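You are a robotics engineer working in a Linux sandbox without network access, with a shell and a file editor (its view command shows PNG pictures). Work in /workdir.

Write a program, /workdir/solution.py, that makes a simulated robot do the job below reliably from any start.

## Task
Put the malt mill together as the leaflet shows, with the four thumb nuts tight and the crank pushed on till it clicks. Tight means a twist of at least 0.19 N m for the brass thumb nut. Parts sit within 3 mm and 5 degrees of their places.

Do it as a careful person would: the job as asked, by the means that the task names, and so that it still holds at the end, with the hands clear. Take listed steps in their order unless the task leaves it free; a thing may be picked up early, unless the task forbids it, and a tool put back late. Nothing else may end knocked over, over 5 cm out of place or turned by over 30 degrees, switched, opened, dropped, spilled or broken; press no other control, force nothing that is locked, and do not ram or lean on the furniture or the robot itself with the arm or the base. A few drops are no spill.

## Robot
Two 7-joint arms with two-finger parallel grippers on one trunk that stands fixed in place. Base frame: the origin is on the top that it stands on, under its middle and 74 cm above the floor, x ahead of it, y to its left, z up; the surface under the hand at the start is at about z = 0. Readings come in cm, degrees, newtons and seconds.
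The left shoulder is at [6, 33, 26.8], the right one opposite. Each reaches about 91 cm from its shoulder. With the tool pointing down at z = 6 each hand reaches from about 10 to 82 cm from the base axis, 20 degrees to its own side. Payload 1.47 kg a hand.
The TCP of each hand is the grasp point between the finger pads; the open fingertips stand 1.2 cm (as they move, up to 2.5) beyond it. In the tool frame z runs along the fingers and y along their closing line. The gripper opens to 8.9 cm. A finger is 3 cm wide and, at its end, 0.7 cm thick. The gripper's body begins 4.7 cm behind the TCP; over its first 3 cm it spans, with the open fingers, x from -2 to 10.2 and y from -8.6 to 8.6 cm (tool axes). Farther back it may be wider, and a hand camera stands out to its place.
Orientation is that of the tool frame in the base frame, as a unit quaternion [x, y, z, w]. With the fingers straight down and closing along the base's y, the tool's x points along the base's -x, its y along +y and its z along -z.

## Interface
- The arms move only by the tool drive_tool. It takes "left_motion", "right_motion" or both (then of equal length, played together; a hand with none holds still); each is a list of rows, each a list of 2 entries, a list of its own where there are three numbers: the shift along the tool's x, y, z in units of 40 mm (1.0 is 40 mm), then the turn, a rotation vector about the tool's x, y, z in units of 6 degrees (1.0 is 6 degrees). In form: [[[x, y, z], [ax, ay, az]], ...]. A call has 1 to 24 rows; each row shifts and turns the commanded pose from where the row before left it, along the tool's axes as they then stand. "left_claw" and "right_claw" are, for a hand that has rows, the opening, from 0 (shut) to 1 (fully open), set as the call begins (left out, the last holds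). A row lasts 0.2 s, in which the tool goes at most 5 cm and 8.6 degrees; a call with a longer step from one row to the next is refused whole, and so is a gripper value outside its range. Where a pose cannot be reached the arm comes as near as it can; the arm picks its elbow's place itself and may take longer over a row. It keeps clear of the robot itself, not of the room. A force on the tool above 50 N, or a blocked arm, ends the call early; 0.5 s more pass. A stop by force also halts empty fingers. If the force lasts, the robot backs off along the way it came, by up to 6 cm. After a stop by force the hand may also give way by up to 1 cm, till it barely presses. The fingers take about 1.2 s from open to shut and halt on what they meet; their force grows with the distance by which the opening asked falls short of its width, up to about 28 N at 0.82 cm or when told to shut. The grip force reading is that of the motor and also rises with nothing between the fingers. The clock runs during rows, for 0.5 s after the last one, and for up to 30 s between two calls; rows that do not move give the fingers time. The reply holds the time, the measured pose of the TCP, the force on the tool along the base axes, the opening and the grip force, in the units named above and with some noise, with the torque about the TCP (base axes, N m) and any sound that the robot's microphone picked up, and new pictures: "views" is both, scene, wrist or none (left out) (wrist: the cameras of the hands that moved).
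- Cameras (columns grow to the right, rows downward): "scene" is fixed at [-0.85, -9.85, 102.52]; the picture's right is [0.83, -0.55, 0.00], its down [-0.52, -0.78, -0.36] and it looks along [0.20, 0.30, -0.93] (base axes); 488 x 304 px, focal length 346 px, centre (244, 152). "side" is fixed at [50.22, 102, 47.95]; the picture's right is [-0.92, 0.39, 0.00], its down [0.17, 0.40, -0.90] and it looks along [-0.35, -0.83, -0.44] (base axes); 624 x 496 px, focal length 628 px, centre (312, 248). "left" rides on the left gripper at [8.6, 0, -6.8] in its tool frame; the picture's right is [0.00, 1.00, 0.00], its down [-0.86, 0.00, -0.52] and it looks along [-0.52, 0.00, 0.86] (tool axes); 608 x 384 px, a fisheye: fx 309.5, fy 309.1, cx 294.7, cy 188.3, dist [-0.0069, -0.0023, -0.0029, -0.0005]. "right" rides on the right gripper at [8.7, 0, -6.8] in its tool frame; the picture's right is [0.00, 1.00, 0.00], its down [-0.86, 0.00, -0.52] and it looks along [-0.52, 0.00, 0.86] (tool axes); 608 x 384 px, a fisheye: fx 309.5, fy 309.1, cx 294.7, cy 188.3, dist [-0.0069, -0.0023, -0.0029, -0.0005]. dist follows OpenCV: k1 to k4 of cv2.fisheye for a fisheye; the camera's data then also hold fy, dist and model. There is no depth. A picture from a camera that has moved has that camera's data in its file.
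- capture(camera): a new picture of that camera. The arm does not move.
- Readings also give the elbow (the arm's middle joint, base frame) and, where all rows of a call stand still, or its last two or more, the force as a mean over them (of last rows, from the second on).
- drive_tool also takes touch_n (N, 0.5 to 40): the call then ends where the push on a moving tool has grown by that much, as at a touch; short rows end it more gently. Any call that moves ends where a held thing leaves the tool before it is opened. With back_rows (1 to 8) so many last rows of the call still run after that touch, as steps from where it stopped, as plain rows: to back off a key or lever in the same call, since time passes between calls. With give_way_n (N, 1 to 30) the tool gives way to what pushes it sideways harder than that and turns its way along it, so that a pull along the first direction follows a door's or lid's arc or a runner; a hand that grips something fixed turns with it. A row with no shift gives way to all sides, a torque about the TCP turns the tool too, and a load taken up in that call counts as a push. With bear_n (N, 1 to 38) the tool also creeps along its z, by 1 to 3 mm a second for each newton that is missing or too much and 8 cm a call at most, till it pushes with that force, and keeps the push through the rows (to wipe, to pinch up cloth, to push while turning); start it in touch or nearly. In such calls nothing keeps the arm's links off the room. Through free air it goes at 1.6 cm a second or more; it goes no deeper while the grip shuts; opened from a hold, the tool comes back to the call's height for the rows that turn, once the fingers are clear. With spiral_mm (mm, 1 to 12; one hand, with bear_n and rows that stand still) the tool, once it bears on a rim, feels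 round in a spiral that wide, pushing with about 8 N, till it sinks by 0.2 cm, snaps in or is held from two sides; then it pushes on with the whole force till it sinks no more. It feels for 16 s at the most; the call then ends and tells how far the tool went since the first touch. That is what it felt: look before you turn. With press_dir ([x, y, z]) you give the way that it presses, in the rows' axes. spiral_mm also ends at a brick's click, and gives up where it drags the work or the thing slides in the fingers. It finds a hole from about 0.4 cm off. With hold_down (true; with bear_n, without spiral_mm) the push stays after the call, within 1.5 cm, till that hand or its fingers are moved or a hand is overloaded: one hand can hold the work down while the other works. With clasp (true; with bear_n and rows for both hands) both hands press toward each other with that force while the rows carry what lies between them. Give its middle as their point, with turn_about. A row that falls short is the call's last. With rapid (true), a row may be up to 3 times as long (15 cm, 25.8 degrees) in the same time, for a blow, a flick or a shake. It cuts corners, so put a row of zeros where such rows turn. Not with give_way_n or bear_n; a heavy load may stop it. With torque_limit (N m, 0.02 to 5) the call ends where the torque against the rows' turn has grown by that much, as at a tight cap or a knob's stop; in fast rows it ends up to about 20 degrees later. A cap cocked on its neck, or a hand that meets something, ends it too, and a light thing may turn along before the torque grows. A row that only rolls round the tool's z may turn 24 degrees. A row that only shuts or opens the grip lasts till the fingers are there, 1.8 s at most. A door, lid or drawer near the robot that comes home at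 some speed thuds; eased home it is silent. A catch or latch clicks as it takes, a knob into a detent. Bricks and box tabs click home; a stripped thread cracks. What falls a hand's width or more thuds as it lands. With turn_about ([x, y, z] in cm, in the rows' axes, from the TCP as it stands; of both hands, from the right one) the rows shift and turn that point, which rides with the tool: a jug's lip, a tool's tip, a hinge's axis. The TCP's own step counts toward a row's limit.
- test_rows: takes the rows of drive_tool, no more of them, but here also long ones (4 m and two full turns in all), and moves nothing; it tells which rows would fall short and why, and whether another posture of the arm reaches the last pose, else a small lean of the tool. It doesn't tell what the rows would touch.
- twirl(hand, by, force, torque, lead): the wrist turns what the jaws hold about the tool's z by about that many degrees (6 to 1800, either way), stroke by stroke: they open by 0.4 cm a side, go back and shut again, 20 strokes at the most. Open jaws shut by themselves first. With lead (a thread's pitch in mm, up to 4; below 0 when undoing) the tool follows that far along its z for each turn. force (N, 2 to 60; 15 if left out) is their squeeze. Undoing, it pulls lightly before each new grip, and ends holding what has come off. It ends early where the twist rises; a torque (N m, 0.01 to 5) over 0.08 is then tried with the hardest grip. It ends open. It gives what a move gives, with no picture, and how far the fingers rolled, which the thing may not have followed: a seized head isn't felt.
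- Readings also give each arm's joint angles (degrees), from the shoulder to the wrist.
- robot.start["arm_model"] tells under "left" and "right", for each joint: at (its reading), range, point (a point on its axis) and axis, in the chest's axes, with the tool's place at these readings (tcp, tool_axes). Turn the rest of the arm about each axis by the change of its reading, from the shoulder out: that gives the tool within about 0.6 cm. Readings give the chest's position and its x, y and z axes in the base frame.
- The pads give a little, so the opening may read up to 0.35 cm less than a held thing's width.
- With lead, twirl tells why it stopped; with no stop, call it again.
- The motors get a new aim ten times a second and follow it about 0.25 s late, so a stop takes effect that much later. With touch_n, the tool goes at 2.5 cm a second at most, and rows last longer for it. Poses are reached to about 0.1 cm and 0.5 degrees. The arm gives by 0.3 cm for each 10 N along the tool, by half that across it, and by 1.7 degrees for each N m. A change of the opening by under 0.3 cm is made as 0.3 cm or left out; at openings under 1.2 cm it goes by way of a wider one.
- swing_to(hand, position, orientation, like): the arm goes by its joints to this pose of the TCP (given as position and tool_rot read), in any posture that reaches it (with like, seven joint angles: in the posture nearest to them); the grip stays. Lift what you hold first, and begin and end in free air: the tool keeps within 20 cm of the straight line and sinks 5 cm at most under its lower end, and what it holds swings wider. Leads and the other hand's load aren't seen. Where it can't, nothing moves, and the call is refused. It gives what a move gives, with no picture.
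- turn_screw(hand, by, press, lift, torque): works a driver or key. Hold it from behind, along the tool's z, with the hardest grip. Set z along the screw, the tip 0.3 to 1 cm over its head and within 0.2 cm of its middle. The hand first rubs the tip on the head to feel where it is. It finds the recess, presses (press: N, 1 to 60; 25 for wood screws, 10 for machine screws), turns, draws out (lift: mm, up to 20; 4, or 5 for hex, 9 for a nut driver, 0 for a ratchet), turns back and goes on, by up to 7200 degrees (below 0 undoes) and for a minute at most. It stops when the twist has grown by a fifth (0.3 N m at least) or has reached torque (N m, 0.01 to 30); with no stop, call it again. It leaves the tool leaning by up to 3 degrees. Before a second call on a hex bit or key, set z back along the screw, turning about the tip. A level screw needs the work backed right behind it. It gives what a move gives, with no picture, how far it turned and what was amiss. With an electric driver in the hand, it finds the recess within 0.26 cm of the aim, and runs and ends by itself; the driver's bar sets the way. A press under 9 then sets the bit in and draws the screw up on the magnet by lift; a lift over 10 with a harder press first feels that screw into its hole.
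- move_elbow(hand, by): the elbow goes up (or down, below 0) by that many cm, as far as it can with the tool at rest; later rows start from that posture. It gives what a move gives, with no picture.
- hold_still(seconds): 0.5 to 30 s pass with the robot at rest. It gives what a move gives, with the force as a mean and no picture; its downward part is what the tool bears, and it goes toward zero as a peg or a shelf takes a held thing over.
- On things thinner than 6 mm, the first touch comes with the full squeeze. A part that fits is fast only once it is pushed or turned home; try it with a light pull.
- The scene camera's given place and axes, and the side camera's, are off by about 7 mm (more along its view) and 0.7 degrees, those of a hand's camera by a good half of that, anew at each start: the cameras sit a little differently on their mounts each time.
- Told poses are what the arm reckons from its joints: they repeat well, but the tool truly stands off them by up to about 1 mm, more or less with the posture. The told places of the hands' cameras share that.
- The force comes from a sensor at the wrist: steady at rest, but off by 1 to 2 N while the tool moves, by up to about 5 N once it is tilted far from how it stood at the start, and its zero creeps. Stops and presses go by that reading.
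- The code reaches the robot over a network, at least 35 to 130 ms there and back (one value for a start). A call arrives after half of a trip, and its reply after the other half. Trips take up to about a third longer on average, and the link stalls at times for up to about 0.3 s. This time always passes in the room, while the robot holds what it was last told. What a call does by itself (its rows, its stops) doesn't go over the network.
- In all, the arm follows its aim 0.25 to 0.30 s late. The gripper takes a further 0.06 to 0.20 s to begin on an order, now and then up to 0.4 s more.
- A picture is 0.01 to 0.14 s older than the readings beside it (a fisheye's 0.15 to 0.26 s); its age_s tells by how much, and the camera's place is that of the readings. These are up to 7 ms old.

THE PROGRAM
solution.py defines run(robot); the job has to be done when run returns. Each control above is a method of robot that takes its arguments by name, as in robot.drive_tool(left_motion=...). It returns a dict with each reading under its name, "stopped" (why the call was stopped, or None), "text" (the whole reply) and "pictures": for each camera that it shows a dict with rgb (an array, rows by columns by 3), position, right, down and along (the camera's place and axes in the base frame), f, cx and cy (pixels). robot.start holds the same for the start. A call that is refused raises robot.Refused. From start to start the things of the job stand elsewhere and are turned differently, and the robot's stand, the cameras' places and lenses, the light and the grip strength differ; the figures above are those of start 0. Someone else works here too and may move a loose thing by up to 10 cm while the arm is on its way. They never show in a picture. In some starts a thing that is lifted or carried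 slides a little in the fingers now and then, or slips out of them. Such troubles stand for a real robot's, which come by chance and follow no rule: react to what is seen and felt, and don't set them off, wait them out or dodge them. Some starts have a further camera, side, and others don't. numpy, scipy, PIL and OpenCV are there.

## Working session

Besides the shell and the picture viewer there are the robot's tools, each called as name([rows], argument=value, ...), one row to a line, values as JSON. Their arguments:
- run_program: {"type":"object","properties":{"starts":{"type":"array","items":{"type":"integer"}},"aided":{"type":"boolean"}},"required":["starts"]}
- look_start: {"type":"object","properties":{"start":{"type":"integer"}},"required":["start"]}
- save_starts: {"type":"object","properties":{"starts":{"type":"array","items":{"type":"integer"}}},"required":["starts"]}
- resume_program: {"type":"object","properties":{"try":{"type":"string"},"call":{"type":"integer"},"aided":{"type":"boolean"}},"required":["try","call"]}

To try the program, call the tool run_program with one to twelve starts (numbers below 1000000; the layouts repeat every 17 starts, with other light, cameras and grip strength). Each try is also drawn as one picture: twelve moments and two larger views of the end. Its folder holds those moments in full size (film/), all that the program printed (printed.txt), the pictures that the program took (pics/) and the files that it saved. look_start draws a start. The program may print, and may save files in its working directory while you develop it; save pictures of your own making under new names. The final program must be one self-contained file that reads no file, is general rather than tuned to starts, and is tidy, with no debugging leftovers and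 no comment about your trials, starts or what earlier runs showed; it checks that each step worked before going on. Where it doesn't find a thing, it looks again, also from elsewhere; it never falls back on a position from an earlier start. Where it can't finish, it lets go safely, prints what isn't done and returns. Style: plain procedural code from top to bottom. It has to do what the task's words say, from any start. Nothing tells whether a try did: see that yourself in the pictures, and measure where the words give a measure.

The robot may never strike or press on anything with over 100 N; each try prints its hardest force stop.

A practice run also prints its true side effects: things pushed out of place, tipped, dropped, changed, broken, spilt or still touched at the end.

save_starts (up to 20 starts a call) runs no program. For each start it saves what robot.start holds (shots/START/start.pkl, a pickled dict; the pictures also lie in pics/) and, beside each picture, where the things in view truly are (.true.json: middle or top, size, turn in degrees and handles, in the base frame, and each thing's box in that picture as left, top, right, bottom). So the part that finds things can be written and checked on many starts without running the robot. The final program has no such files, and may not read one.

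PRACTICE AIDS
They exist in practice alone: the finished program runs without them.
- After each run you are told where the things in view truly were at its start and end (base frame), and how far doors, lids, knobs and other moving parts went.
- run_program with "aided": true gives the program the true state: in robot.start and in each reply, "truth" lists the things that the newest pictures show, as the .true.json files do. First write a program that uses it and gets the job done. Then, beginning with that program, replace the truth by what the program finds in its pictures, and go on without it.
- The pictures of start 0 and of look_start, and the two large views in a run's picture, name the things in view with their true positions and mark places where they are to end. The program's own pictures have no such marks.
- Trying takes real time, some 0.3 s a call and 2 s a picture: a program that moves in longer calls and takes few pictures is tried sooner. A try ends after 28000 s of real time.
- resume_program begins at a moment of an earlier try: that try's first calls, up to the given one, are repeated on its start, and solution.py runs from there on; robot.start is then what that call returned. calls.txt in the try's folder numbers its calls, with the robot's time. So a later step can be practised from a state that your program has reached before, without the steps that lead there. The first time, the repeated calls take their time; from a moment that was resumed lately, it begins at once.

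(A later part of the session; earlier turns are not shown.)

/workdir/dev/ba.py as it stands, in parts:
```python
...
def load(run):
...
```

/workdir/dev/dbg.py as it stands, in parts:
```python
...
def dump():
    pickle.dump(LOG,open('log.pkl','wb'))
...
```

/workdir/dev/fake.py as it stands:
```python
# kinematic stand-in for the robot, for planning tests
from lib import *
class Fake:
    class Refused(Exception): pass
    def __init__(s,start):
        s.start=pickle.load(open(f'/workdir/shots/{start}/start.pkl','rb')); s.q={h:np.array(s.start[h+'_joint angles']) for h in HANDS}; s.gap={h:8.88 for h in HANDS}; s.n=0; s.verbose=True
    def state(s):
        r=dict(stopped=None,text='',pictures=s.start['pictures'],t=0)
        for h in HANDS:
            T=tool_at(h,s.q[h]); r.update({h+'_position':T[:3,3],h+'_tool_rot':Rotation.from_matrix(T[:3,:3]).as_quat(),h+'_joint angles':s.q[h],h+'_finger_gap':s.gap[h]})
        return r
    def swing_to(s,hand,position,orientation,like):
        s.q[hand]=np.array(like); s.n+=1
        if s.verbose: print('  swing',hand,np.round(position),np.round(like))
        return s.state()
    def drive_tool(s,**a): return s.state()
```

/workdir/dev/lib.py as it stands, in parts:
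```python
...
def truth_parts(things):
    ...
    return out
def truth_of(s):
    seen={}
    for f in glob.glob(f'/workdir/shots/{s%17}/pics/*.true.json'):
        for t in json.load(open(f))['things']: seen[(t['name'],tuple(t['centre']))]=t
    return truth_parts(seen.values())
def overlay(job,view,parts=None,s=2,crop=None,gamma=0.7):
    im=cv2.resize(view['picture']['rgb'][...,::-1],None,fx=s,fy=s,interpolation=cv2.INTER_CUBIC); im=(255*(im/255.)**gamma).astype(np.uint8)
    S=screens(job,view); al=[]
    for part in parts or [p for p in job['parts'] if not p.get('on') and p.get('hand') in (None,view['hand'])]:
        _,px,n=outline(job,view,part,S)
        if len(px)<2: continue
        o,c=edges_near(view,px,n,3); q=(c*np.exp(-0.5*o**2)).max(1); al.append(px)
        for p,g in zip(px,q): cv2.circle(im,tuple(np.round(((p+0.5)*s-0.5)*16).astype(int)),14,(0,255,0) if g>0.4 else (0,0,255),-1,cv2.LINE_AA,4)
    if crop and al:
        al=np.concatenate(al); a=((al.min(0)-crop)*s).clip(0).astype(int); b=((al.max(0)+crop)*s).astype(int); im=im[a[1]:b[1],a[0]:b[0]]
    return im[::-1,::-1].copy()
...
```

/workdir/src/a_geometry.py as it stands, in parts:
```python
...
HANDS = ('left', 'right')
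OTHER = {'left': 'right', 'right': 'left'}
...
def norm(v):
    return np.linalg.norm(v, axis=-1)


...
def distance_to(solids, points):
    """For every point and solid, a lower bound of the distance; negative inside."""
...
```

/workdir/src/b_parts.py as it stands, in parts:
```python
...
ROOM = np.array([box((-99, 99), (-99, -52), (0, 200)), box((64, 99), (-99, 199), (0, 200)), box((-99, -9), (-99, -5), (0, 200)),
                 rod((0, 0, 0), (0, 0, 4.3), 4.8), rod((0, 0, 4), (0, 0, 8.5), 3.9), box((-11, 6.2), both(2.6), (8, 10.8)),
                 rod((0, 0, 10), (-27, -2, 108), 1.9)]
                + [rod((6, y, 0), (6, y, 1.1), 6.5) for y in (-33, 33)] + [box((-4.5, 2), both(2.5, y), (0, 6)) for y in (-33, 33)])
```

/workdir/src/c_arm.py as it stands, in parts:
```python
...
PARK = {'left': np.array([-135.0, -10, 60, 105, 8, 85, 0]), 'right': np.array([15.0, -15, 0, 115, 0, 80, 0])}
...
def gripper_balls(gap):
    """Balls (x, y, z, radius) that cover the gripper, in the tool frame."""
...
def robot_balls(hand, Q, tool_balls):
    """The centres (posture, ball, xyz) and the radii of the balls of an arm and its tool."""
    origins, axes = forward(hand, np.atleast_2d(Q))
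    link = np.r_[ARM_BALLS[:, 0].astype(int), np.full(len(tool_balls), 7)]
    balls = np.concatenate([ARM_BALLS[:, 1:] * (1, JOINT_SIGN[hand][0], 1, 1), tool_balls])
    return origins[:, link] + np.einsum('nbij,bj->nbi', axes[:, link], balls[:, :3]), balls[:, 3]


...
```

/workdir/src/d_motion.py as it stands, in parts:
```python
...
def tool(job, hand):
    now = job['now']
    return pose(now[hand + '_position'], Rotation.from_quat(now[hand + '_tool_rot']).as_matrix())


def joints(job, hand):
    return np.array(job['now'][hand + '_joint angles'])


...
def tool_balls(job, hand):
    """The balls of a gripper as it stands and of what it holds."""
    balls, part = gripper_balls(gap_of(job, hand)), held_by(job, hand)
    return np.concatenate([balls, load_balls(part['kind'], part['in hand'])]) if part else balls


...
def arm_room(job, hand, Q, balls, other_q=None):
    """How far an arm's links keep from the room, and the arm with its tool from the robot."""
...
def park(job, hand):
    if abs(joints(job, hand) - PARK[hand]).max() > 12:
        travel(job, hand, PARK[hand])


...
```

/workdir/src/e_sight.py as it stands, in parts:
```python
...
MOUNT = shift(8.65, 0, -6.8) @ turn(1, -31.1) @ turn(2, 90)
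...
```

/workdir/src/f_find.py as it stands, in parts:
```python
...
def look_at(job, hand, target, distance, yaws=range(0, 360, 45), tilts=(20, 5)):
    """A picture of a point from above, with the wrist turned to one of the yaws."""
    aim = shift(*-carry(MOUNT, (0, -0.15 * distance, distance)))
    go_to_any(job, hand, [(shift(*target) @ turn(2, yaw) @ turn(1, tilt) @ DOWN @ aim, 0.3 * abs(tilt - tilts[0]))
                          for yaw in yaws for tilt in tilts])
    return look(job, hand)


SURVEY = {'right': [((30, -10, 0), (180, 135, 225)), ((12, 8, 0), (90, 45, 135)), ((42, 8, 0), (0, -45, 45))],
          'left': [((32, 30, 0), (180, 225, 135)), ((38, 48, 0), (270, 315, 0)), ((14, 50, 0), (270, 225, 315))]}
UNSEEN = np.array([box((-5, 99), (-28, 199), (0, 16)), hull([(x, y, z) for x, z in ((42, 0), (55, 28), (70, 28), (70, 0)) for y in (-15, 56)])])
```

run_program(starts=[7,8,9,10,11,12,13,14,15,16,17], aided=true)

```text
start 7: the program ran to its end; ended at 42 s after 21 calls; force stops 0; side effects: none; picture: runs/010_start7/film.png
truly, at the start (base frame, cm): mill frame middle [27.7, 27.0, 7.3], turned -93.0 degrees; bronze bearing block middle [15.9, 41.8, 1.1], turned -118.0 degrees; black bearing bar middle [31.1, 44.4, 1.4], turned -86.0 degrees; bronze bearing block middle [42.5, 19.9, 1.1], turned -23.0 degrees; black bearing bar middle [45.8, 50.5, 1.4], turned -4.0 degrees; long drive roller middle [21.6, 0.2, 2.2], turned -179.0 degrees; short idler roller middle [28.6, 1.5, 2.2], turned -179.0 degrees; grain hopper middle [29.9, 56.9, 5.0], turned 177.0 degrees; brass thumb nut middle [31.6, 14.7, 0.9], turned 136.0 degrees; brass thumb nut middle [12.1, 13.7, 0.9], turned 133.0 degrees; brass thumb nut middle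 [41.2, 41.5, 0.9], turned 159.0 degrees; brass thumb nut middle [7.0, 8.2, 0.9], turned 63.0 degrees; red handled crank middle [39.9, -2.8, 1.2], turned -15.0 degrees; mill leaflet middle [59.1, 27.0, 13.3], turned -90.0 degrees; roller cradle middle [25.0, 1.4, 1.1], turned -89.0 degrees; red banded airlock middle [42.2, 73.5, 5.5], turned 90.0 degrees
truly, at the end (base frame, cm): mill frame middle [27.7, 27.0, 7.3], turned -93.0 degrees; bronze bearing block middle [15.9, 41.8, 1.1], turned -118.0 degrees; black bearing bar middle [31.1, 44.4, 1.4], turned -86.0 degrees; bronze bearing block middle [42.5, 19.9, 1.1], turned -23.0 degrees; black bearing bar middle [45.8, 50.5, 1.4], turned -4.0 degrees; long drive roller middle [21.6, 0.2, 2.2], turned -179.0 degrees; short idler roller middle [28.6, 1.5, 2.2], turned -179.0 degrees; grain hopper middle [29.9, 56.9, 5.0], turned 177.0 degrees; brass thumb nut middle [31.6, 14.7, 0.9], turned 136.0 degrees; brass thumb nut middle [12.1, 13.7, 0.9], turned 133.0 degrees; brass thumb nut middle [41.2, 41.5, 0.9], turned 159.0 degrees; brass thumb nut middle [7.0, 8.2, 0.9], turned 63.0 degrees; red handled crank middle [39.9, -2.8, 1.2], turned -15.0 degrees; mill leaflet middle [59.1, 27.0, 13.3], turned -90.0 degrees; roller cradle middle [25.0, 1.4, 1.1], turned -89.0 degrees
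right (90, 135) the right arm cannot swing there: it found no way there; nothing moved

start 8: the program ran to its end; ended at 43 s after 21 calls; force stops 0; side effects: none; picture: runs/010_start8/film.png
truly, at the start (base frame, cm): mill frame middle [26.6, 27.1, 7.3], turned 116.0 degrees; bronze bearing block middle [6.7, 40.8, 1.1], turned -80.0 degrees; black bearing bar middle [36.4, 45.1, 1.4], turned -117.0 degrees; bronze bearing block middle [7.3, 20.5, 1.1], turned 179.0 degrees; black bearing bar middle [10.2, 49.0, 1.4], turned 91.0 degrees; long drive roller middle [14.7, 2.4, 2.2], turned -180.0 degrees; short idler roller middle [21.7, 3.7, 2.2], turned -180.0 degrees; grain hopper middle [37.8, 60.0, 5.0], turned -26.0 degrees; brass thumb nut middle [-1.8, 7.4, 0.9], turned 107.0 degrees; brass thumb nut middle [43.1, 0.8, 0.9], turned 53.0 degrees; brass thumb nut middle [32.6, 7.3, 0.9], turned -3.0 degrees; brass thumb nut middle [28.8, 12.5, 0.9], turned -77.0 degrees; red handled crank middle [32.7, -3.8, 1.2], turned 9.0 degrees; mill leaflet middle [54.1, 27.0, 13.3], turned -90.0 degrees; roller cradle middle [18.1, 3.7, 1.1], turned -90.0 degrees
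truly, at the end (base frame, cm): mill frame middle [26.6, 27.1, 7.3], turned 116.0 degrees; bronze bearing block middle [6.7, 40.8, 1.1], turned -80.0 degrees; black bearing bar middle [36.4, 45.1, 1.4], turned -117.0 degrees; bronze bearing block middle [7.3, 20.5, 1.1], turned 179.0 degrees; black bearing bar middle [10.2, 49.0, 1.4], turned 91.0 degrees; long drive roller middle [14.7, 2.4, 2.2], turned -180.0 degrees; short idler roller middle [21.7, 3.7, 2.2], turned -180.0 degrees; grain hopper middle [37.8, 60.0, 5.0], turned -26.0 degrees; brass thumb nut middle [-1.8, 7.4, 0.9], turned 107.0 degrees; brass thumb nut middle [43.1, 0.8, 0.9], turned 53.0 degrees; brass thumb nut middle [32.6, 7.3, 0.9], turned -3.0 degrees; brass thumb nut middle [28.8, 12.5, 0.9], turned -77.0 degrees; red handled crank middle [32.7, -3.8, 1.2], turned 9.0 degrees; mill leaflet middle [54.1, 27.0, 13.3], turned -90.0 degrees; roller cradle middle [18.1, 3.7, 1.1], turned -90.0 degrees
right (90, 135) the right arm cannot swing there: it found no way there; nothing moved

start 9: the program ran to its end; ended at 49 s after 22 calls; force stops 0; side effects: none; picture: runs/010_start9/film.png
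truly, at the start (base frame, cm): mill frame middle [30.4, 18.0, 7.3], turned -96.0 degrees; bronze bearing block middle [11.9, 12.1, 1.1], turned -58.0 degrees; black bearing bar middle [36.8, 35.3, 1.4], turned -67.0 degrees; bronze bearing block middle [21.7, 36.5, 1.1], turned -87.0 degrees; black bearing bar middle [37.2, 47.6, 1.4], turned 178.0 degrees; long drive roller middle [21.4, -10.8, 2.2], turned 179.0 degrees; short idler roller middle [28.4, -9.8, 2.2], turned 179.0 degrees; grain hopper middle [22.2, 51.3, 5.0], turned 17.0 degrees; brass thumb nut middle [13.1, -16.0, 0.9], turned -108.0 degrees; brass thumb nut middle [36.4, -1.5, 0.9], turned -164.0 degrees; brass thumb nut middle [36.3, -14.4, 0.9], turned -81.0 degrees; brass thumb nut middle [43.6, 13.2, 0.9], turned -78.0 degrees; red handled crank middle [48.1, -8.8, 1.2], turned -13.0 degrees; mill leaflet middle [58.8, 23.9, 13.3], turned -88.0 degrees; roller cradle middle [24.9, -9.7, 1.1], turned -91.0 degrees
truly, at the end (base frame, cm): mill frame middle [30.4, 18.0, 7.3], turned -96.0 degrees; bronze bearing block middle [11.9, 12.1, 1.1], turned -58.0 degrees; black bearing bar middle [36.8, 35.3, 1.4], turned -67.0 degrees; bronze bearing block middle [21.7, 36.5, 1.1], turned -87.0 degrees; black bearing bar middle [37.2, 47.6, 1.4], turned 178.0 degrees; long drive roller middle [21.4, -10.8, 2.2], turned 179.0 degrees; short idler roller middle [28.4, -9.8, 2.2], turned 179.0 degrees; grain hopper middle [22.2, 51.3, 5.0], turned 17.0 degrees; brass thumb nut middle [13.1, -16.0, 0.9], turned -108.0 degrees; brass thumb nut middle [36.4, -1.5, 0.9], turned -164.0 degrees; brass thumb nut middle [36.3, -14.4, 0.9], turned -81.0 degrees; brass thumb nut middle [43.6, 13.2,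 0.9], turned -78.0 degrees; red handled crank middle [48.1, -8.8, 1.2], turned -13.0 degrees; mill leaflet middle [58.8, 23.9, 13.3], turned -88.0 degrees; roller cradle middle [24.9, -9.7, 1.1], turned -91.0 degrees

start 10: the program ran to its end; ended at 50 s after 22 calls; force stops 0; side effects: none; picture: runs/010_start10/film.png
truly, at the start (base frame, cm): mill frame middle [29.7, 16.8, 7.3], turned -94.0 degrees; bronze bearing block middle [13.5, 10.7, 1.1], turned 17.0 degrees; black bearing bar middle [39.1, 30.7, 1.4], turned -78.0 degrees; bronze bearing block middle [5.1, 20.8, 1.1], turned 79.0 degrees; black bearing bar middle [37.9, 36.1, 1.4], turned -85.0 degrees; long drive roller middle [13.6, -13.7, 2.2], turned -179.0 degrees; short idler roller middle [20.6, -12.4, 2.2], turned -179.0 degrees; grain hopper middle [37.3, 46.9, 5.0], turned -11.0 degrees; brass thumb nut middle [18.1, 1.0, 0.9], turned -102.0 degrees; brass thumb nut middle [45.9, 15.5, 0.9], turned -93.0 degrees; brass thumb nut middle [39.9, -2.6, 0.9], turned 123.0 degrees; brass thumb nut middle [40.9, 14.1, 0.9], turned -176.0 degrees; red handled crank middle [30.7, -12.9, 1.2], turned 12.0 degrees; mill leaflet middle [60.1, 14.6, 13.3], turned -89.0 degrees; roller cradle middle [17.0, -12.5, 1.1], turned -89.0 degrees
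truly, at the end (base frame, cm): mill frame middle [29.7, 16.8, 7.3], turned -94.0 degrees; bronze bearing block middle [13.5, 10.7, 1.1], turned 17.0 degrees; black bearing bar middle [39.1, 30.7, 1.4], turned -78.0 degrees; bronze bearing block middle [5.1, 20.8, 1.1], turned 79.0 degrees; black bearing bar middle [37.9, 36.1, 1.4], turned -85.0 degrees; long drive roller middle [13.6, -13.7, 2.2], turned -179.0 degrees; short idler roller middle [20.6, -12.4, 2.2], turned -179.0 degrees; grain hopper middle [37.3, 46.9, 5.0], turned -11.0 degrees; brass thumb nut middle [18.1, 1.0, 0.9], turned -102.0 degrees; brass thumb nut middle [45.9, 15.5, 0.9], turned -93.0 degrees; brass thumb nut middle [39.9, -2.6, 0.9], turned 123.0 degrees; brass thumb nut middle [40.9, 14.1, 0.9], turned -176.0 degrees; red handled crank middle [30.7, -12.9, 1.2], turned 12.0 degrees; mill leaflet middle [60.1, 14.6, 13.3], turned -89.0 degrees; roller cradle middle [17.0, -12.5, 1.1], turned -89.0 degrees

start 11: the program ran to its end; ended at 54 s after 23 calls; force stops 0; side effects: none; picture: runs/010_start11/film.png
truly, at the start (base frame, cm): mill frame middle [22.5, 23.0, 7.3], turned 82.0 degrees; bronze bearing block middle [23.1, 36.5, 1.1], turned -92.0 degrees; black bearing bar middle [36.5, 10.0, 1.4], turned -155.0 degrees; bronze bearing block middle [22.5, 41.2, 1.1], turned -99.0 degrees; black bearing bar middle [40.9, 31.6, 1.4], turned -136.0 degrees; long drive roller middle [20.8, -6.7, 2.2], turned -165.0 degrees; short idler roller middle [27.2, -3.8, 2.2], turned -165.0 degrees; grain hopper middle [22.7, 54.5, 5.0], turned 28.0 degrees; brass thumb nut middle [24.9, 10.4, 0.9], turned -116.0 degrees; brass thumb nut middle [38.2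, 20.9, 0.9], turned 164.0 degrees; brass thumb nut middle [43.9, 21.3, 0.9], turned 53.0 degrees; brass thumb nut middle [11.3, 3.0, 0.9], turned 135.0 degrees; red handled crank middle [41.8, -8.2, 1.2], turned -20.0 degrees; mill leaflet middle [58.2, 22.2, 13.3], turned -88.0 degrees; roller cradle middle [23.8, -4.7, 1.1], turned -75.0 degrees; red banded airlock middle [42.2, 68.5, 5.5], turned 90.0 degrees
truly, at the end (base frame, cm): mill frame middle [22.5, 23.0, 7.3], turned 82.0 degrees; bronze bearing block middle [23.1, 36.5, 1.1], turned -92.0 degrees; black bearing bar middle [36.5, 10.0, 1.4], turned -155.0 degrees; bronze bearing block middle [22.5, 41.2, 1.1], turned -99.0 degrees; black bearing bar middle [40.9, 31.6, 1.4], turned -136.0 degrees; long drive roller middle [20.8, -6.7, 2.2], turned -165.0 degrees; short idler roller middle [27.2, -3.8, 2.2], turned -165.0 degrees; grain hopper middle [22.7, 54.5, 5.0], turned 28.0 degrees; brass thumb nut middle [24.9, 10.4, 0.9], turned -116.0 degrees; brass thumb nut middle [38.2, 20.9, 0.9], turned 164.0 degrees; brass thumb nut middle [43.9, 21.3, 0.9], turned 53.0 degrees; brass thumb nut middle [11.3, 3.0, 0.9], turned 135.0 degrees; red handled crank middle [41.8, -8.2, 1.2], turned -20.0 degrees; roller cradle middle [23.8, -4.7, 1.1], turned -75.0 degrees; mill leaflet middle [58.2, 22.2, 13.3], turned -88.0 degrees
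right (90, 135) the right arm cannot swing there: it found no way there; nothing moved

start 12: the program ran to its end; ended at 51 s after 22 calls; force stops 0; side effects: none; picture: runs/010_start12/film.png
truly, at the start (base frame, cm): mill frame middle [26.8, 17.9, 7.3], turned 180.0 degrees; bronze bearing block middle [11.7, 17.4, 1.1], turned -17.0 degrees; black bearing bar middle [22.9, 35.0, 1.4], turned 83.0 degrees; bronze bearing block middle [14.6, 49.1, 1.1], turned -4.0 degrees; black bearing bar middle [46.4, 44.5, 1.4], turned 179.0 degrees; long drive roller middle [17.9, -7.2, 2.2], turned 178.0 degrees; short idler roller middle [24.9, -6.3, 2.2], turned 178.0 degrees; grain hopper middle [33.7, 48.9, 5.0], turned 63.0 degrees; brass thumb nut middle [34.1, 32.8, 0.9], turned -119.0 degrees; brass thumb nut middle [7.1, 3.6, 0.9], turned 80.0 degrees; brass thumb nut middle [31.2, -17.0, 0.9], turned 23.0 degrees; brass thumb nut middle [46.9, -3.8, 0.9], turned -16.0 degrees; red handled crank middle [37.1, -1.2, 1.2], turned 29.0 degrees; red banded airlock middle [42.2, 68.5, 5.5], turned 90.0 degrees; mill leaflet middle [59.4, 22.5, 13.3], turned -87.0 degrees; white airlock bell middle [34.7, 68.5, 2.1], turned 90.0 degrees
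truly, at the end (base frame, cm): mill frame middle [26.8, 17.9, 7.3], turned 180.0 degrees; bronze bearing block middle [11.7, 17.4, 1.1], turned -17.0 degrees; black bearing bar middle [22.9, 35.0, 1.4], turned 83.0 degrees; bronze bearing block middle [14.6, 49.1, 1.1], turned -4.0 degrees; black bearing bar middle [46.4, 44.5, 1.4], turned 179.0 degrees; long drive roller middle [17.9, -7.2, 2.2], turned 178.0 degrees; short idler roller middle [24.9, -6.3, 2.2], turned 178.0 degrees; grain hopper middle [33.7, 48.9, 5.0], turned 63.0 degrees; brass thumb nut middle [34.1, 32.8, 0.9], turned -119.0 degrees; brass thumb nut middle [7.1, 3.6, 0.9], turned 80.0 degrees; brass thumb nut middle [31.2, -17.0, 0.9], turned 23.0 degrees; brass thumb nut middle [46.9, -3.8, 0.9], turned -16.0 degrees; red handled crank middle [37.1, -1.2, 1.2], turned 29.0 degrees; roller cradle middle [21.3, -6.2, 1.1], turned -92.0 degrees; mill leaflet middle [59.4, 22.5, 13.3], turned -87.0 degrees

start 13: the program ran to its end; ended at 50 s after 22 calls; force stops 0; side effects: none; picture: runs/010_start13/film.png
truly, at the start (base frame, cm): mill frame middle [29.5, 12.9, 7.3], turned -178.0 degrees; bronze bearing block middle [21.5, 30.3, 1.1], turned -66.0 degrees; black bearing bar middle [35.8, 28.9, 1.4], turned -103.0 degrees; bronze bearing block middle [21.5, 40.2, 1.1], turned -105.0 degrees; black bearing bar middle [36.9, 36.6, 1.4], turned -88.0 degrees; long drive roller middle [22.2, -7.0, 2.2], turned 171.0 degrees; short idler roller middle [29.3, -7.0, 2.2], turned 171.0 degrees; grain hopper middle [25.0, 52.3, 5.0], turned -170.0 degrees; brass thumb nut middle [9.6, -0.9, 0.9], turned -168.0 degrees; brass thumb nut middle [5.2, 19.0,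 0.9], turned 164.0 degrees; brass thumb nut middle [21.1, 23.7, 0.9], turned 90.0 degrees; brass thumb nut middle [14.5, 15.2, 0.9], turned -63.0 degrees; red handled crank middle [40.4, -9.3, 1.2], turned 17.0 degrees; yellow bung middle [20.7, 68.5, 1.6], turned 90.0 degrees; red bung middle [20.7, 75.5, 1.6], turned 90.0 degrees; blue dust cap middle [28.0, 68.5, 0.6], turned 90.0 degrees
truly, at the end (base frame, cm): mill frame middle [29.5, 12.9, 7.3], turned -178.0 degrees; bronze bearing block middle [21.5, 30.3, 1.1], turned -66.0 degrees; black bearing bar middle [35.8, 28.9, 1.4], turned -103.0 degrees; bronze bearing block middle [21.5, 40.2, 1.1], turned -105.0 degrees; black bearing bar middle [36.9, 36.6, 1.4], turned -88.0 degrees; long drive roller middle [22.2, -7.0, 2.2], turned 171.0 degrees; short idler roller middle [29.3, -7.0, 2.2], turned 171.0 degrees; grain hopper middle [25.0, 52.3, 5.0], turned -170.0 degrees; brass thumb nut middle [9.6, -0.9, 0.9], turned -168.0 degrees; brass thumb nut middle [5.2, 19.0, 0.9], turned 164.0 degrees; brass thumb nut middle [21.1, 23.7, 0.9], turned 90.0 degrees; brass thumb nut middle [14.5, 15.2, 0.9], turned -63.0 degrees; red handled crank middle [40.4, -9.3, 1.2], turned 17.0 degrees; roller cradle middle [25.8, -6.4, 1.1], turned -99.0 degrees; mill leaflet middle [59.8, 23.2, 13.3], turned -88.0 degrees

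start 14: the program ran to its end; ended at 52 s after 22 calls; force stops 0; side effects: none; picture: runs/010_start14/film.png
truly, at the start (base frame, cm): mill frame middle [28.8, 25.7, 7.3], turned -87.0 degrees; bronze bearing block middle [44.4, 13.3, 1.1], turned 7.0 degrees; black bearing bar middle [43.8, 26.9, 1.4], turned 142.0 degrees; bronze bearing block middle [20.8, 44.6, 1.1], turned -87.0 degrees; black bearing bar middle [37.1, 48.4, 1.4], turned -80.0 degrees; long drive roller middle [21.1, -2.3, 2.2], turned 169.0 degrees; short idler roller middle [28.2, -2.4, 2.2], turned 169.0 degrees; grain hopper middle [20.5, 57.2, 5.0], turned 86.0 degrees; brass thumb nut middle [30.6, 39.5, 0.9], turned 136.0 degrees; brass thumb nut middle [15.9, 23.1, 0.9], turned 138.0 degrees; brass thumb nut middle [13.0, 17.8, 0.9], turned -152.0 degrees; brass thumb nut middle [11.8, 8.3, 0.9], turned -157.0 degrees; red handled crank middle [46.4, -0.6, 1.2], turned 13.0 degrees; roller cradle middle [24.7, -1.8, 1.1], turned -101.0 degrees; mill leaflet middle [59.7, 30.7, 13.3], turned -90.0 degrees; red banded airlock middle [42.2, 73.5, 5.5], turned 90.0 degrees
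truly, at the end (base frame, cm): mill frame middle [28.8, 25.7, 7.3], turned -87.0 degrees; bronze bearing block middle [44.4, 13.3, 1.1], turned 7.0 degrees; black bearing bar middle [43.8, 26.9, 1.4], turned 142.0 degrees; bronze bearing block middle [20.8, 44.6, 1.1], turned -87.0 degrees; black bearing bar middle [37.1, 48.4, 1.4], turned -80.0 degrees; long drive roller middle [21.1, -2.3, 2.2], turned 169.0 degrees; short idler roller middle [28.2, -2.4, 2.2], turned 169.0 degrees; grain hopper middle [20.5, 57.2, 5.0], turned 86.0 degrees; brass thumb nut middle [30.6, 39.5, 0.9], turned 136.0 degrees; brass thumb nut middle [15.9, 23.1, 0.9], turned 138.0 degrees; brass thumb nut middle [13.0, 17.8, 0.9], turned -152.0 degrees; brass thumb nut middle [11.8, 8.3, 0.9], turned -157.0 degrees; red handled crank middle [46.4, -0.6, 1.2], turned 13.0 degrees; mill leaflet middle [59.7, 30.7, 13.3], turned -90.0 degrees; roller cradle middle [24.7, -1.8, 1.1], turned -101.0 degrees

start 15: the program ran to its end; ended at 51 s after 22 calls; force stops 0; side effects: none; picture: runs/010_start15/film.png
truly, at the start (base frame, cm): mill frame middle [25.8, 14.9, 7.3], turned -91.0 degrees; bronze bearing block middle [17.1, 43.1, 1.1], turned 169.0 degrees; black bearing bar middle [38.1, 20.7, 1.4], turned 173.0 degrees; bronze bearing block middle [10.2, 15.7, 1.1], turned 137.0 degrees; black bearing bar middle [27.2, 34.6, 1.4], turned -93.0 degrees; long drive roller middle [15.6, -13.8, 2.2], turned 174.0 degrees; short idler roller middle [22.7, -13.3, 2.2], turned 174.0 degrees; grain hopper middle [33.0, 47.3, 5.0], turned 161.0 degrees; brass thumb nut middle [6.2, -5.9, 0.9], turned 83.0 degrees; brass thumb nut middle [29.8, -0.2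, 0.9], turned 174.0 degrees; brass thumb nut middle [22.7, 1.9, 0.9], turned 112.0 degrees; brass thumb nut middle [32.7, -11.0, 0.9], turned -164.0 degrees; red handled crank middle [41.5, -11.0, 1.2], turned -6.0 degrees; mill leaflet middle [54.1, 17.0, 13.3], turned -90.0 degrees; roller cradle middle [19.1, -12.9, 1.1], turned -96.0 degrees
truly, at the end (base frame, cm): mill frame middle [25.8, 14.9, 7.3], turned -91.0 degrees; bronze bearing block middle [17.1, 43.1, 1.1], turned 169.0 degrees; black bearing bar middle [38.1, 20.7, 1.4], turned 173.0 degrees; bronze bearing block middle [10.2, 15.7, 1.1], turned 137.0 degrees; black bearing bar middle [27.2, 34.6, 1.4], turned -93.0 degrees; long drive roller middle [15.6, -13.8, 2.2], turned 174.0 degrees; short idler roller middle [22.7, -13.3, 2.2], turned 174.0 degrees; grain hopper middle [33.0, 47.3, 5.0], turned 161.0 degrees; brass thumb nut middle [6.2, -5.9, 0.9], turned 83.0 degrees; brass thumb nut middle [29.8, -0.2, 0.9], turned 174.0 degrees; brass thumb nut middle [22.7, 1.9, 0.9], turned 112.0 degrees; brass thumb nut middle [32.7, -11.0, 0.9], turned -164.0 degrees; red handled crank middle [41.5, -11.0, 1.2], turned -6.0 degrees; mill leaflet middle [54.1, 17.0, 13.3], turned -90.0 degrees; roller cradle middle [19.1, -12.9, 1.1], turned -96.0 degrees

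start 16: the program ran to its end; ended at 50 s after 22 calls; force stops 0; side effects: none; picture: runs/010_start16/film.png
truly, at the start (base frame, cm): mill frame middle [30.1, 23.4, 7.3], turned 13.0 degrees; bronze bearing block middle [8.7, 16.4, 1.1], turned -89.0 degrees; black bearing bar middle [47.3, 30.8, 1.4], turned 178.0 degrees; bronze bearing block middle [27.9, 46.7, 1.1], turned -9.0 degrees; black bearing bar middle [31.3, 36.5, 1.4], turned -90.0 degrees; long drive roller middle [21.0, -9.9, 2.2], turned 172.0 degrees; short idler roller middle [28.1, -9.7, 2.2], turned 172.0 degrees; grain hopper middle [39.6, 52.7, 5.0], turned -96.0 degrees; brass thumb nut middle [32.4, 8.2, 0.9], turned 25.0 degrees; brass thumb nut middle [5.3, 10.3, 0.9], turned -70.0 degrees; brass thumb nut middle [8.7, 22.9, 0.9], turned -58.0 degrees; brass thumb nut middle [26.8, 7.5, 0.9], turned 27.0 degrees; red handled crank middle [42.4, 5.1, 1.2], turned 18.0 degrees; mill leaflet middle [60.1, 10.4, 13.3], turned -89.0 degrees; red banded airlock middle [42.2, 68.5, 5.5], turned 90.0 degrees; roller cradle middle [24.5, -9.2, 1.1], turned -98.0 degrees
truly, at the end (base frame, cm): mill frame middle [30.1, 23.4, 7.3], turned 13.0 degrees; bronze bearing block middle [8.7, 16.4, 1.1], turned -89.0 degrees; black bearing bar middle [47.3, 30.8, 1.4], turned 178.0 degrees; bronze bearing block middle [27.9, 46.7, 1.1], turned -9.0 degrees; black bearing bar middle [31.3, 36.5, 1.4], turned -90.0 degrees; long drive roller middle [21.0, -9.9, 2.2], turned 172.0 degrees; short idler roller middle [28.1, -9.7, 2.2], turned 172.0 degrees; grain hopper middle [39.6, 52.7, 5.0], turned -96.0 degrees; brass thumb nut middle [32.4, 8.2, 0.9], turned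 25.0 degrees; brass thumb nut middle [5.3, 10.3, 0.9], turned -70.0 degrees; brass thumb nut middle [8.7, 22.9, 0.9], turned -58.0 degrees; brass thumb nut middle [26.8, 7.5, 0.9], turned 27.0 degrees; red handled crank middle [42.4, 5.1, 1.2], turned 18.0 degrees; mill leaflet middle [60.1, 10.4, 13.3], turned -89.0 degrees; roller cradle middle [24.5, -9.2, 1.1], turned -98.0 degrees

start 17: the program ran to its end; ended at 50 s after 22 calls; force stops 0; side effects: none; picture: runs/010_start17/film.png
truly, at the start (base frame, cm): mill frame middle [33.3, 16.6, 7.3], turned 94.0 degrees; bronze bearing block middle [20.6, 33.4, 1.1], turned -56.0 degrees; black bearing bar middle [36.3, 33.8, 1.4], turned 90.0 degrees; bronze bearing block middle [17.9, 45.5, 1.1], turned 85.0 degrees; black bearing bar middle [36.1, 38.5, 1.4], turned -100.0 degrees; long drive roller middle [21.9, -10.5, 2.2], turned 169.0 degrees; short idler roller middle [29.0, -10.7, 2.2], turned 169.0 degrees; grain hopper middle [40.4, 54.5, 5.0], turned 32.0 degrees; brass thumb nut middle [5.9, -7.8, 0.9], turned 116.0 degrees; brass thumb nut middle [10.0, 16.8, 0.9], turned -28.0 degrees; brass thumb nut middle [5.8, 10.8, 0.9], turned -66.0 degrees; brass thumb nut middle [17.0, 7.4, 0.9], turned 160.0 degrees; red handled crank middle [41.3, -3.8, 1.2], turned -25.0 degrees; red banded airlock middle [42.2, 68.5, 5.5], turned 90.0 degrees; mill leaflet middle [59.1, 22.0, 13.3], turned -90.0 degrees; white airlock bell middle [34.7, 68.5, 2.1], turned 90.0 degrees
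truly, at the end (base frame, cm): mill frame middle [33.3, 16.6, 7.3], turned 94.0 degrees; bronze bearing block middle [20.6, 33.4, 1.1], turned -56.0 degrees; black bearing bar middle [36.3, 33.8, 1.4], turned 90.0 degrees; bronze bearing block middle [17.9, 45.5, 1.1], turned 85.0 degrees; black bearing bar middle [36.1, 38.5, 1.4], turned -100.0 degrees; long drive roller middle [21.9, -10.5, 2.2], turned 169.0 degrees; short idler roller middle [29.0, -10.7, 2.2], turned 169.0 degrees; grain hopper middle [40.4, 54.5, 5.0], turned 32.0 degrees; brass thumb nut middle [5.9, -7.8, 0.9], turned 116.0 degrees; brass thumb nut middle [10.0, 16.8, 0.9], turned -28.0 degrees; brass thumb nut middle [5.8, 10.8, 0.9], turned -66.0 degrees; brass thumb nut middle [17.0, 7.4, 0.9], turned 160.0 degrees; red handled crank middle [41.3, -3.8, 1.2], turned -25.0 degrees; mill leaflet middle [59.1, 22.0, 13.3], turned -90.0 degrees; roller cradle middle [25.5, -10.0, 1.1], turned -101.0 degrees
```

```bash
cd /workdir
cat > dev/t8.py <<'EOF'
from fake import *
T={}
for s in range(1,18):
    run=glob.glob(f'runs/0[01][09]_start{s}')[0]; seen={}
    for e in pickle.load(open(run+'/log.pkl','rb')):
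        for t in e['reply'].get('truth',[]): seen[(t['name'],tuple(t['centre']))]=t
    T[s%17]=list(seen.values()); print(s,len(truth_parts(T[s%17])),end='; ')
pickle.dump(T,open('dev/truth.pkl','wb'))
for st in (1,3,4,7,8,11,14,16):
    robot=Fake(st); robot.verbose=False; job=dict(robot=robot,now=robot.start,parts=[],room=np.concatenate([ROOM,UNSEEN]),mount={h:MOUNT for h in HANDS})
    F=[p for p in truth_of(st) if p['kind']=='frame'][0]['pose'][:3,3]; h='right'
    park(job,OTHER[h])
    for target,yaws in SURVEY[h]: look_at(job,h,target,44,yaws)
    q0=joints(job,h); n=robot.n
    look_at(job,h,(*F[:2],8),27,(90,135),(10,20)); q=joints(job,h)
    Q=np.linspace(q0,q,30)
    print(st,robot.n-n,q0.round(),q.round(),tool(job,h)[:3,3].round(),arm_room(job,h,Q,tool_balls(job,h)).min().round(1))
EOF
python3 dev/t8.py; python3 - <<'EOF'
s=open('/workdir/dev/lib.py').read()
a=s.index("def truth_of"); b=s.index("def overlay")
s=s[:a]+"def truth_of(s): return truth_parts(pickle.load(open('/workdir/dev/truth.pkl','rb'))[s%17])\ndef survey_run(s): return glob.glob(f'/workdir/runs/0[01][09]_start{s}')[0]\n"+s[b:]
open('/workdir/dev/lib.py','w').write(s)
EOF
cat runs/010_start7/calls.txt | cut -c1-330 | head -12
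```

```text
1 15; 2 15; 3 15; 4 15; 5 15; 6 15; 7 15; 8 15; 9 15; 10 15; 11 15; 12 15; 13 15; 14 15; 15 15; 16 15; 17 15; 1 1 [ 13.  17.  29.  80.  12.  87. -95.] [ 48.  32.  37.  73. -26.  87. 129.] [27. 22. 26.] 3.9
3 2 [ 13.  17.  29.  80.  12.  87. -95.] [-60. -38. 117.  77.  28.  93. 149.] [18. 20. 26.] 1.6
4 1 [ 13.  17.  29.  80.  12.  87. -95.] [ 48.  29.  33.  76. -24.  86. 127.] [28. 21. 26.] 3.9
7 1 [ 13.  17.  29.  80.  12.  87. -95.] [ 72.  46.   7.  44. -13.  96. 121.] [27. 28. 26.] 2.4
8 1 [ 13.  17.  29.  80.  12.  87. -95.] [ 81.  45. -12.  46.  -0.  94. 117.] [26. 28. 26.] 1.6
11 1 [ 13.  17.  29.  80.  12.  87. -95.] [ 91.  39. -28.  59.  13.  96. 157.] [22. 24. 26.] 2.0
14 1 [ 13.  17.  29.  80.  12.  87. -95.] [ 58.  45.  33.  50. -30.  96. 127.] [28. 27. 26.] 3.1
16 1 [ 13.  17.  29.  80.  12.  87. -95.] [ 52.  39.  35.  61. -30.  92. 127.] [29. 24. 26.] 3.6
1 3.8 s swing_to
2 7.2 s swing_to
3 7.9 s drive_tool
4 11.5 s swing_to
5 12.3 s drive_tool
6 14.3 s swing_to
7 15.0 s drive_tool
8 17.3 s swing_to
9 18.0 s drive_tool
10 19.5 s swing_to
11 22.9 s swing_to
12 23.6 s drive_tool
```

```bash
cd /workdir; cat > dev/t9.py <<'EOF'
from fake import *
h='right'; balls=gripper_balls(8.88)
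oc,orad=robot_balls('left',PARK['left'],balls)
for st,q in ((1,[48,32,37,73,-26,87,129]),(3,[-60,-38,117,77,28,93,149]),(7,[72,46,7,44,-13,96,121]),(8,[81,45,-12,46,0,94,117]),(11,[91,39,-28,59,13,96,157]),(14,[58,45,33,50,-30,96,127])):
    c,r=robot_balls(h,np.array(q,float),balls); c=c[0]
    D=norm(c[:,None]-oc[0])-r[:,None]-orad; D[:6]=99; i,j=np.unravel_index(D.argmin(),D.shape)
    R=distance_to(ROOM,c[6:])-r[6:,None]; a,b=np.unravel_index(R.argmin(),R.shape)
    print(st,'other',D.min().round(1),i,j,'room',R.min().round(1),a+6,b)
L=pickle.load(open('runs/010_start7/log.pkl','rb'))
print([(e['control'],np.round(e['now']['left_joint angles']).tolist(),np.round(e['now']['right_joint angles']).tolist()) for e in L[5:9]])
print(L[1]['reply']['text'])
EOF
python3 dev/t9.py; grep -h -A12 "test_rows" runs/00[456]*/printed.txt | head -40
```

```text
1 other 6.0 31 15 room 3.9 8 2
3 other 1.6 31 15 room 3.7 16 2
7 other 2.6 55 10 room 2.4 8 2
8 other 1.9 55 10 room 2.1 8 2
11 other 3.0 29 14 room 2.0 10 2
14 other 4.3 55 10 room 3.1 8 2
[('swing_to', [-129.0, -8.0, 55.0, 105.0, 6.0, 85.0, 2.0], [13.0, 17.0, 28.0, 80.0, 12.0, 87.0, -95.0]), ('drive_tool', [-129.0, -8.0, 55.0, 105.0, 6.0, 85.0, 2.0], [14.0, 17.0, 28.0, 80.0, 12.0, 87.0, -95.0]), ('swing_to', [-129.0, -8.0, 55.0, 105.0, 6.0, 85.0, 2.0], [38.0, 12.0, 31.0, 106.0, 2.0, 46.0, -24.0]), ('drive_tool', [-129.0, -8.0, 55.0, 105.0, 6.0, 85.0, 2.0], [38.0, 12.0, 31.0, 106.0, 2.0, 46.0, -24.0])]
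t: 7.2
left_position: [21.06, 73.78, 32.54]
left_tool_rot: [0.783, 0.621, -0.037, 0.02]
left_contact_force: [-0.1, 0.0, 0.1]
left_ft_torque: [0.0, -0.01, 0.01]
left_finger_gap: 8.87
left_grip_force: 0.1
left_joint angles: [-128.6, -8.4, 54.8, 105.1, 6.3, 84.7, 1.6]
left_elbow: [10.2, 34.7, 56.2]
right_position: [33.8, -6.23, 34.9]
right_tool_rot: [0.923, 0.382, 0.04, -0.017]
right_contact_force: [0.0, 0.1, 0.0]
right_ft_torque: [0.01, -0.01, -0.01]
right_finger_gap: 8.87
right_grip_force: 0.2
right_joint angles: [25.3, -22.9, 14.8, 120.0, 6.3, 77.4, -6.7]
right_elbow: [-0.69, -34.7, 55.79]
chest position: [-0.0, -0.01, 26.8]
chest axes: [[1.0, 0.0, 0.0], [0.0, 1.0, 0.0], [0.0, 0.0, 1.0]]
```

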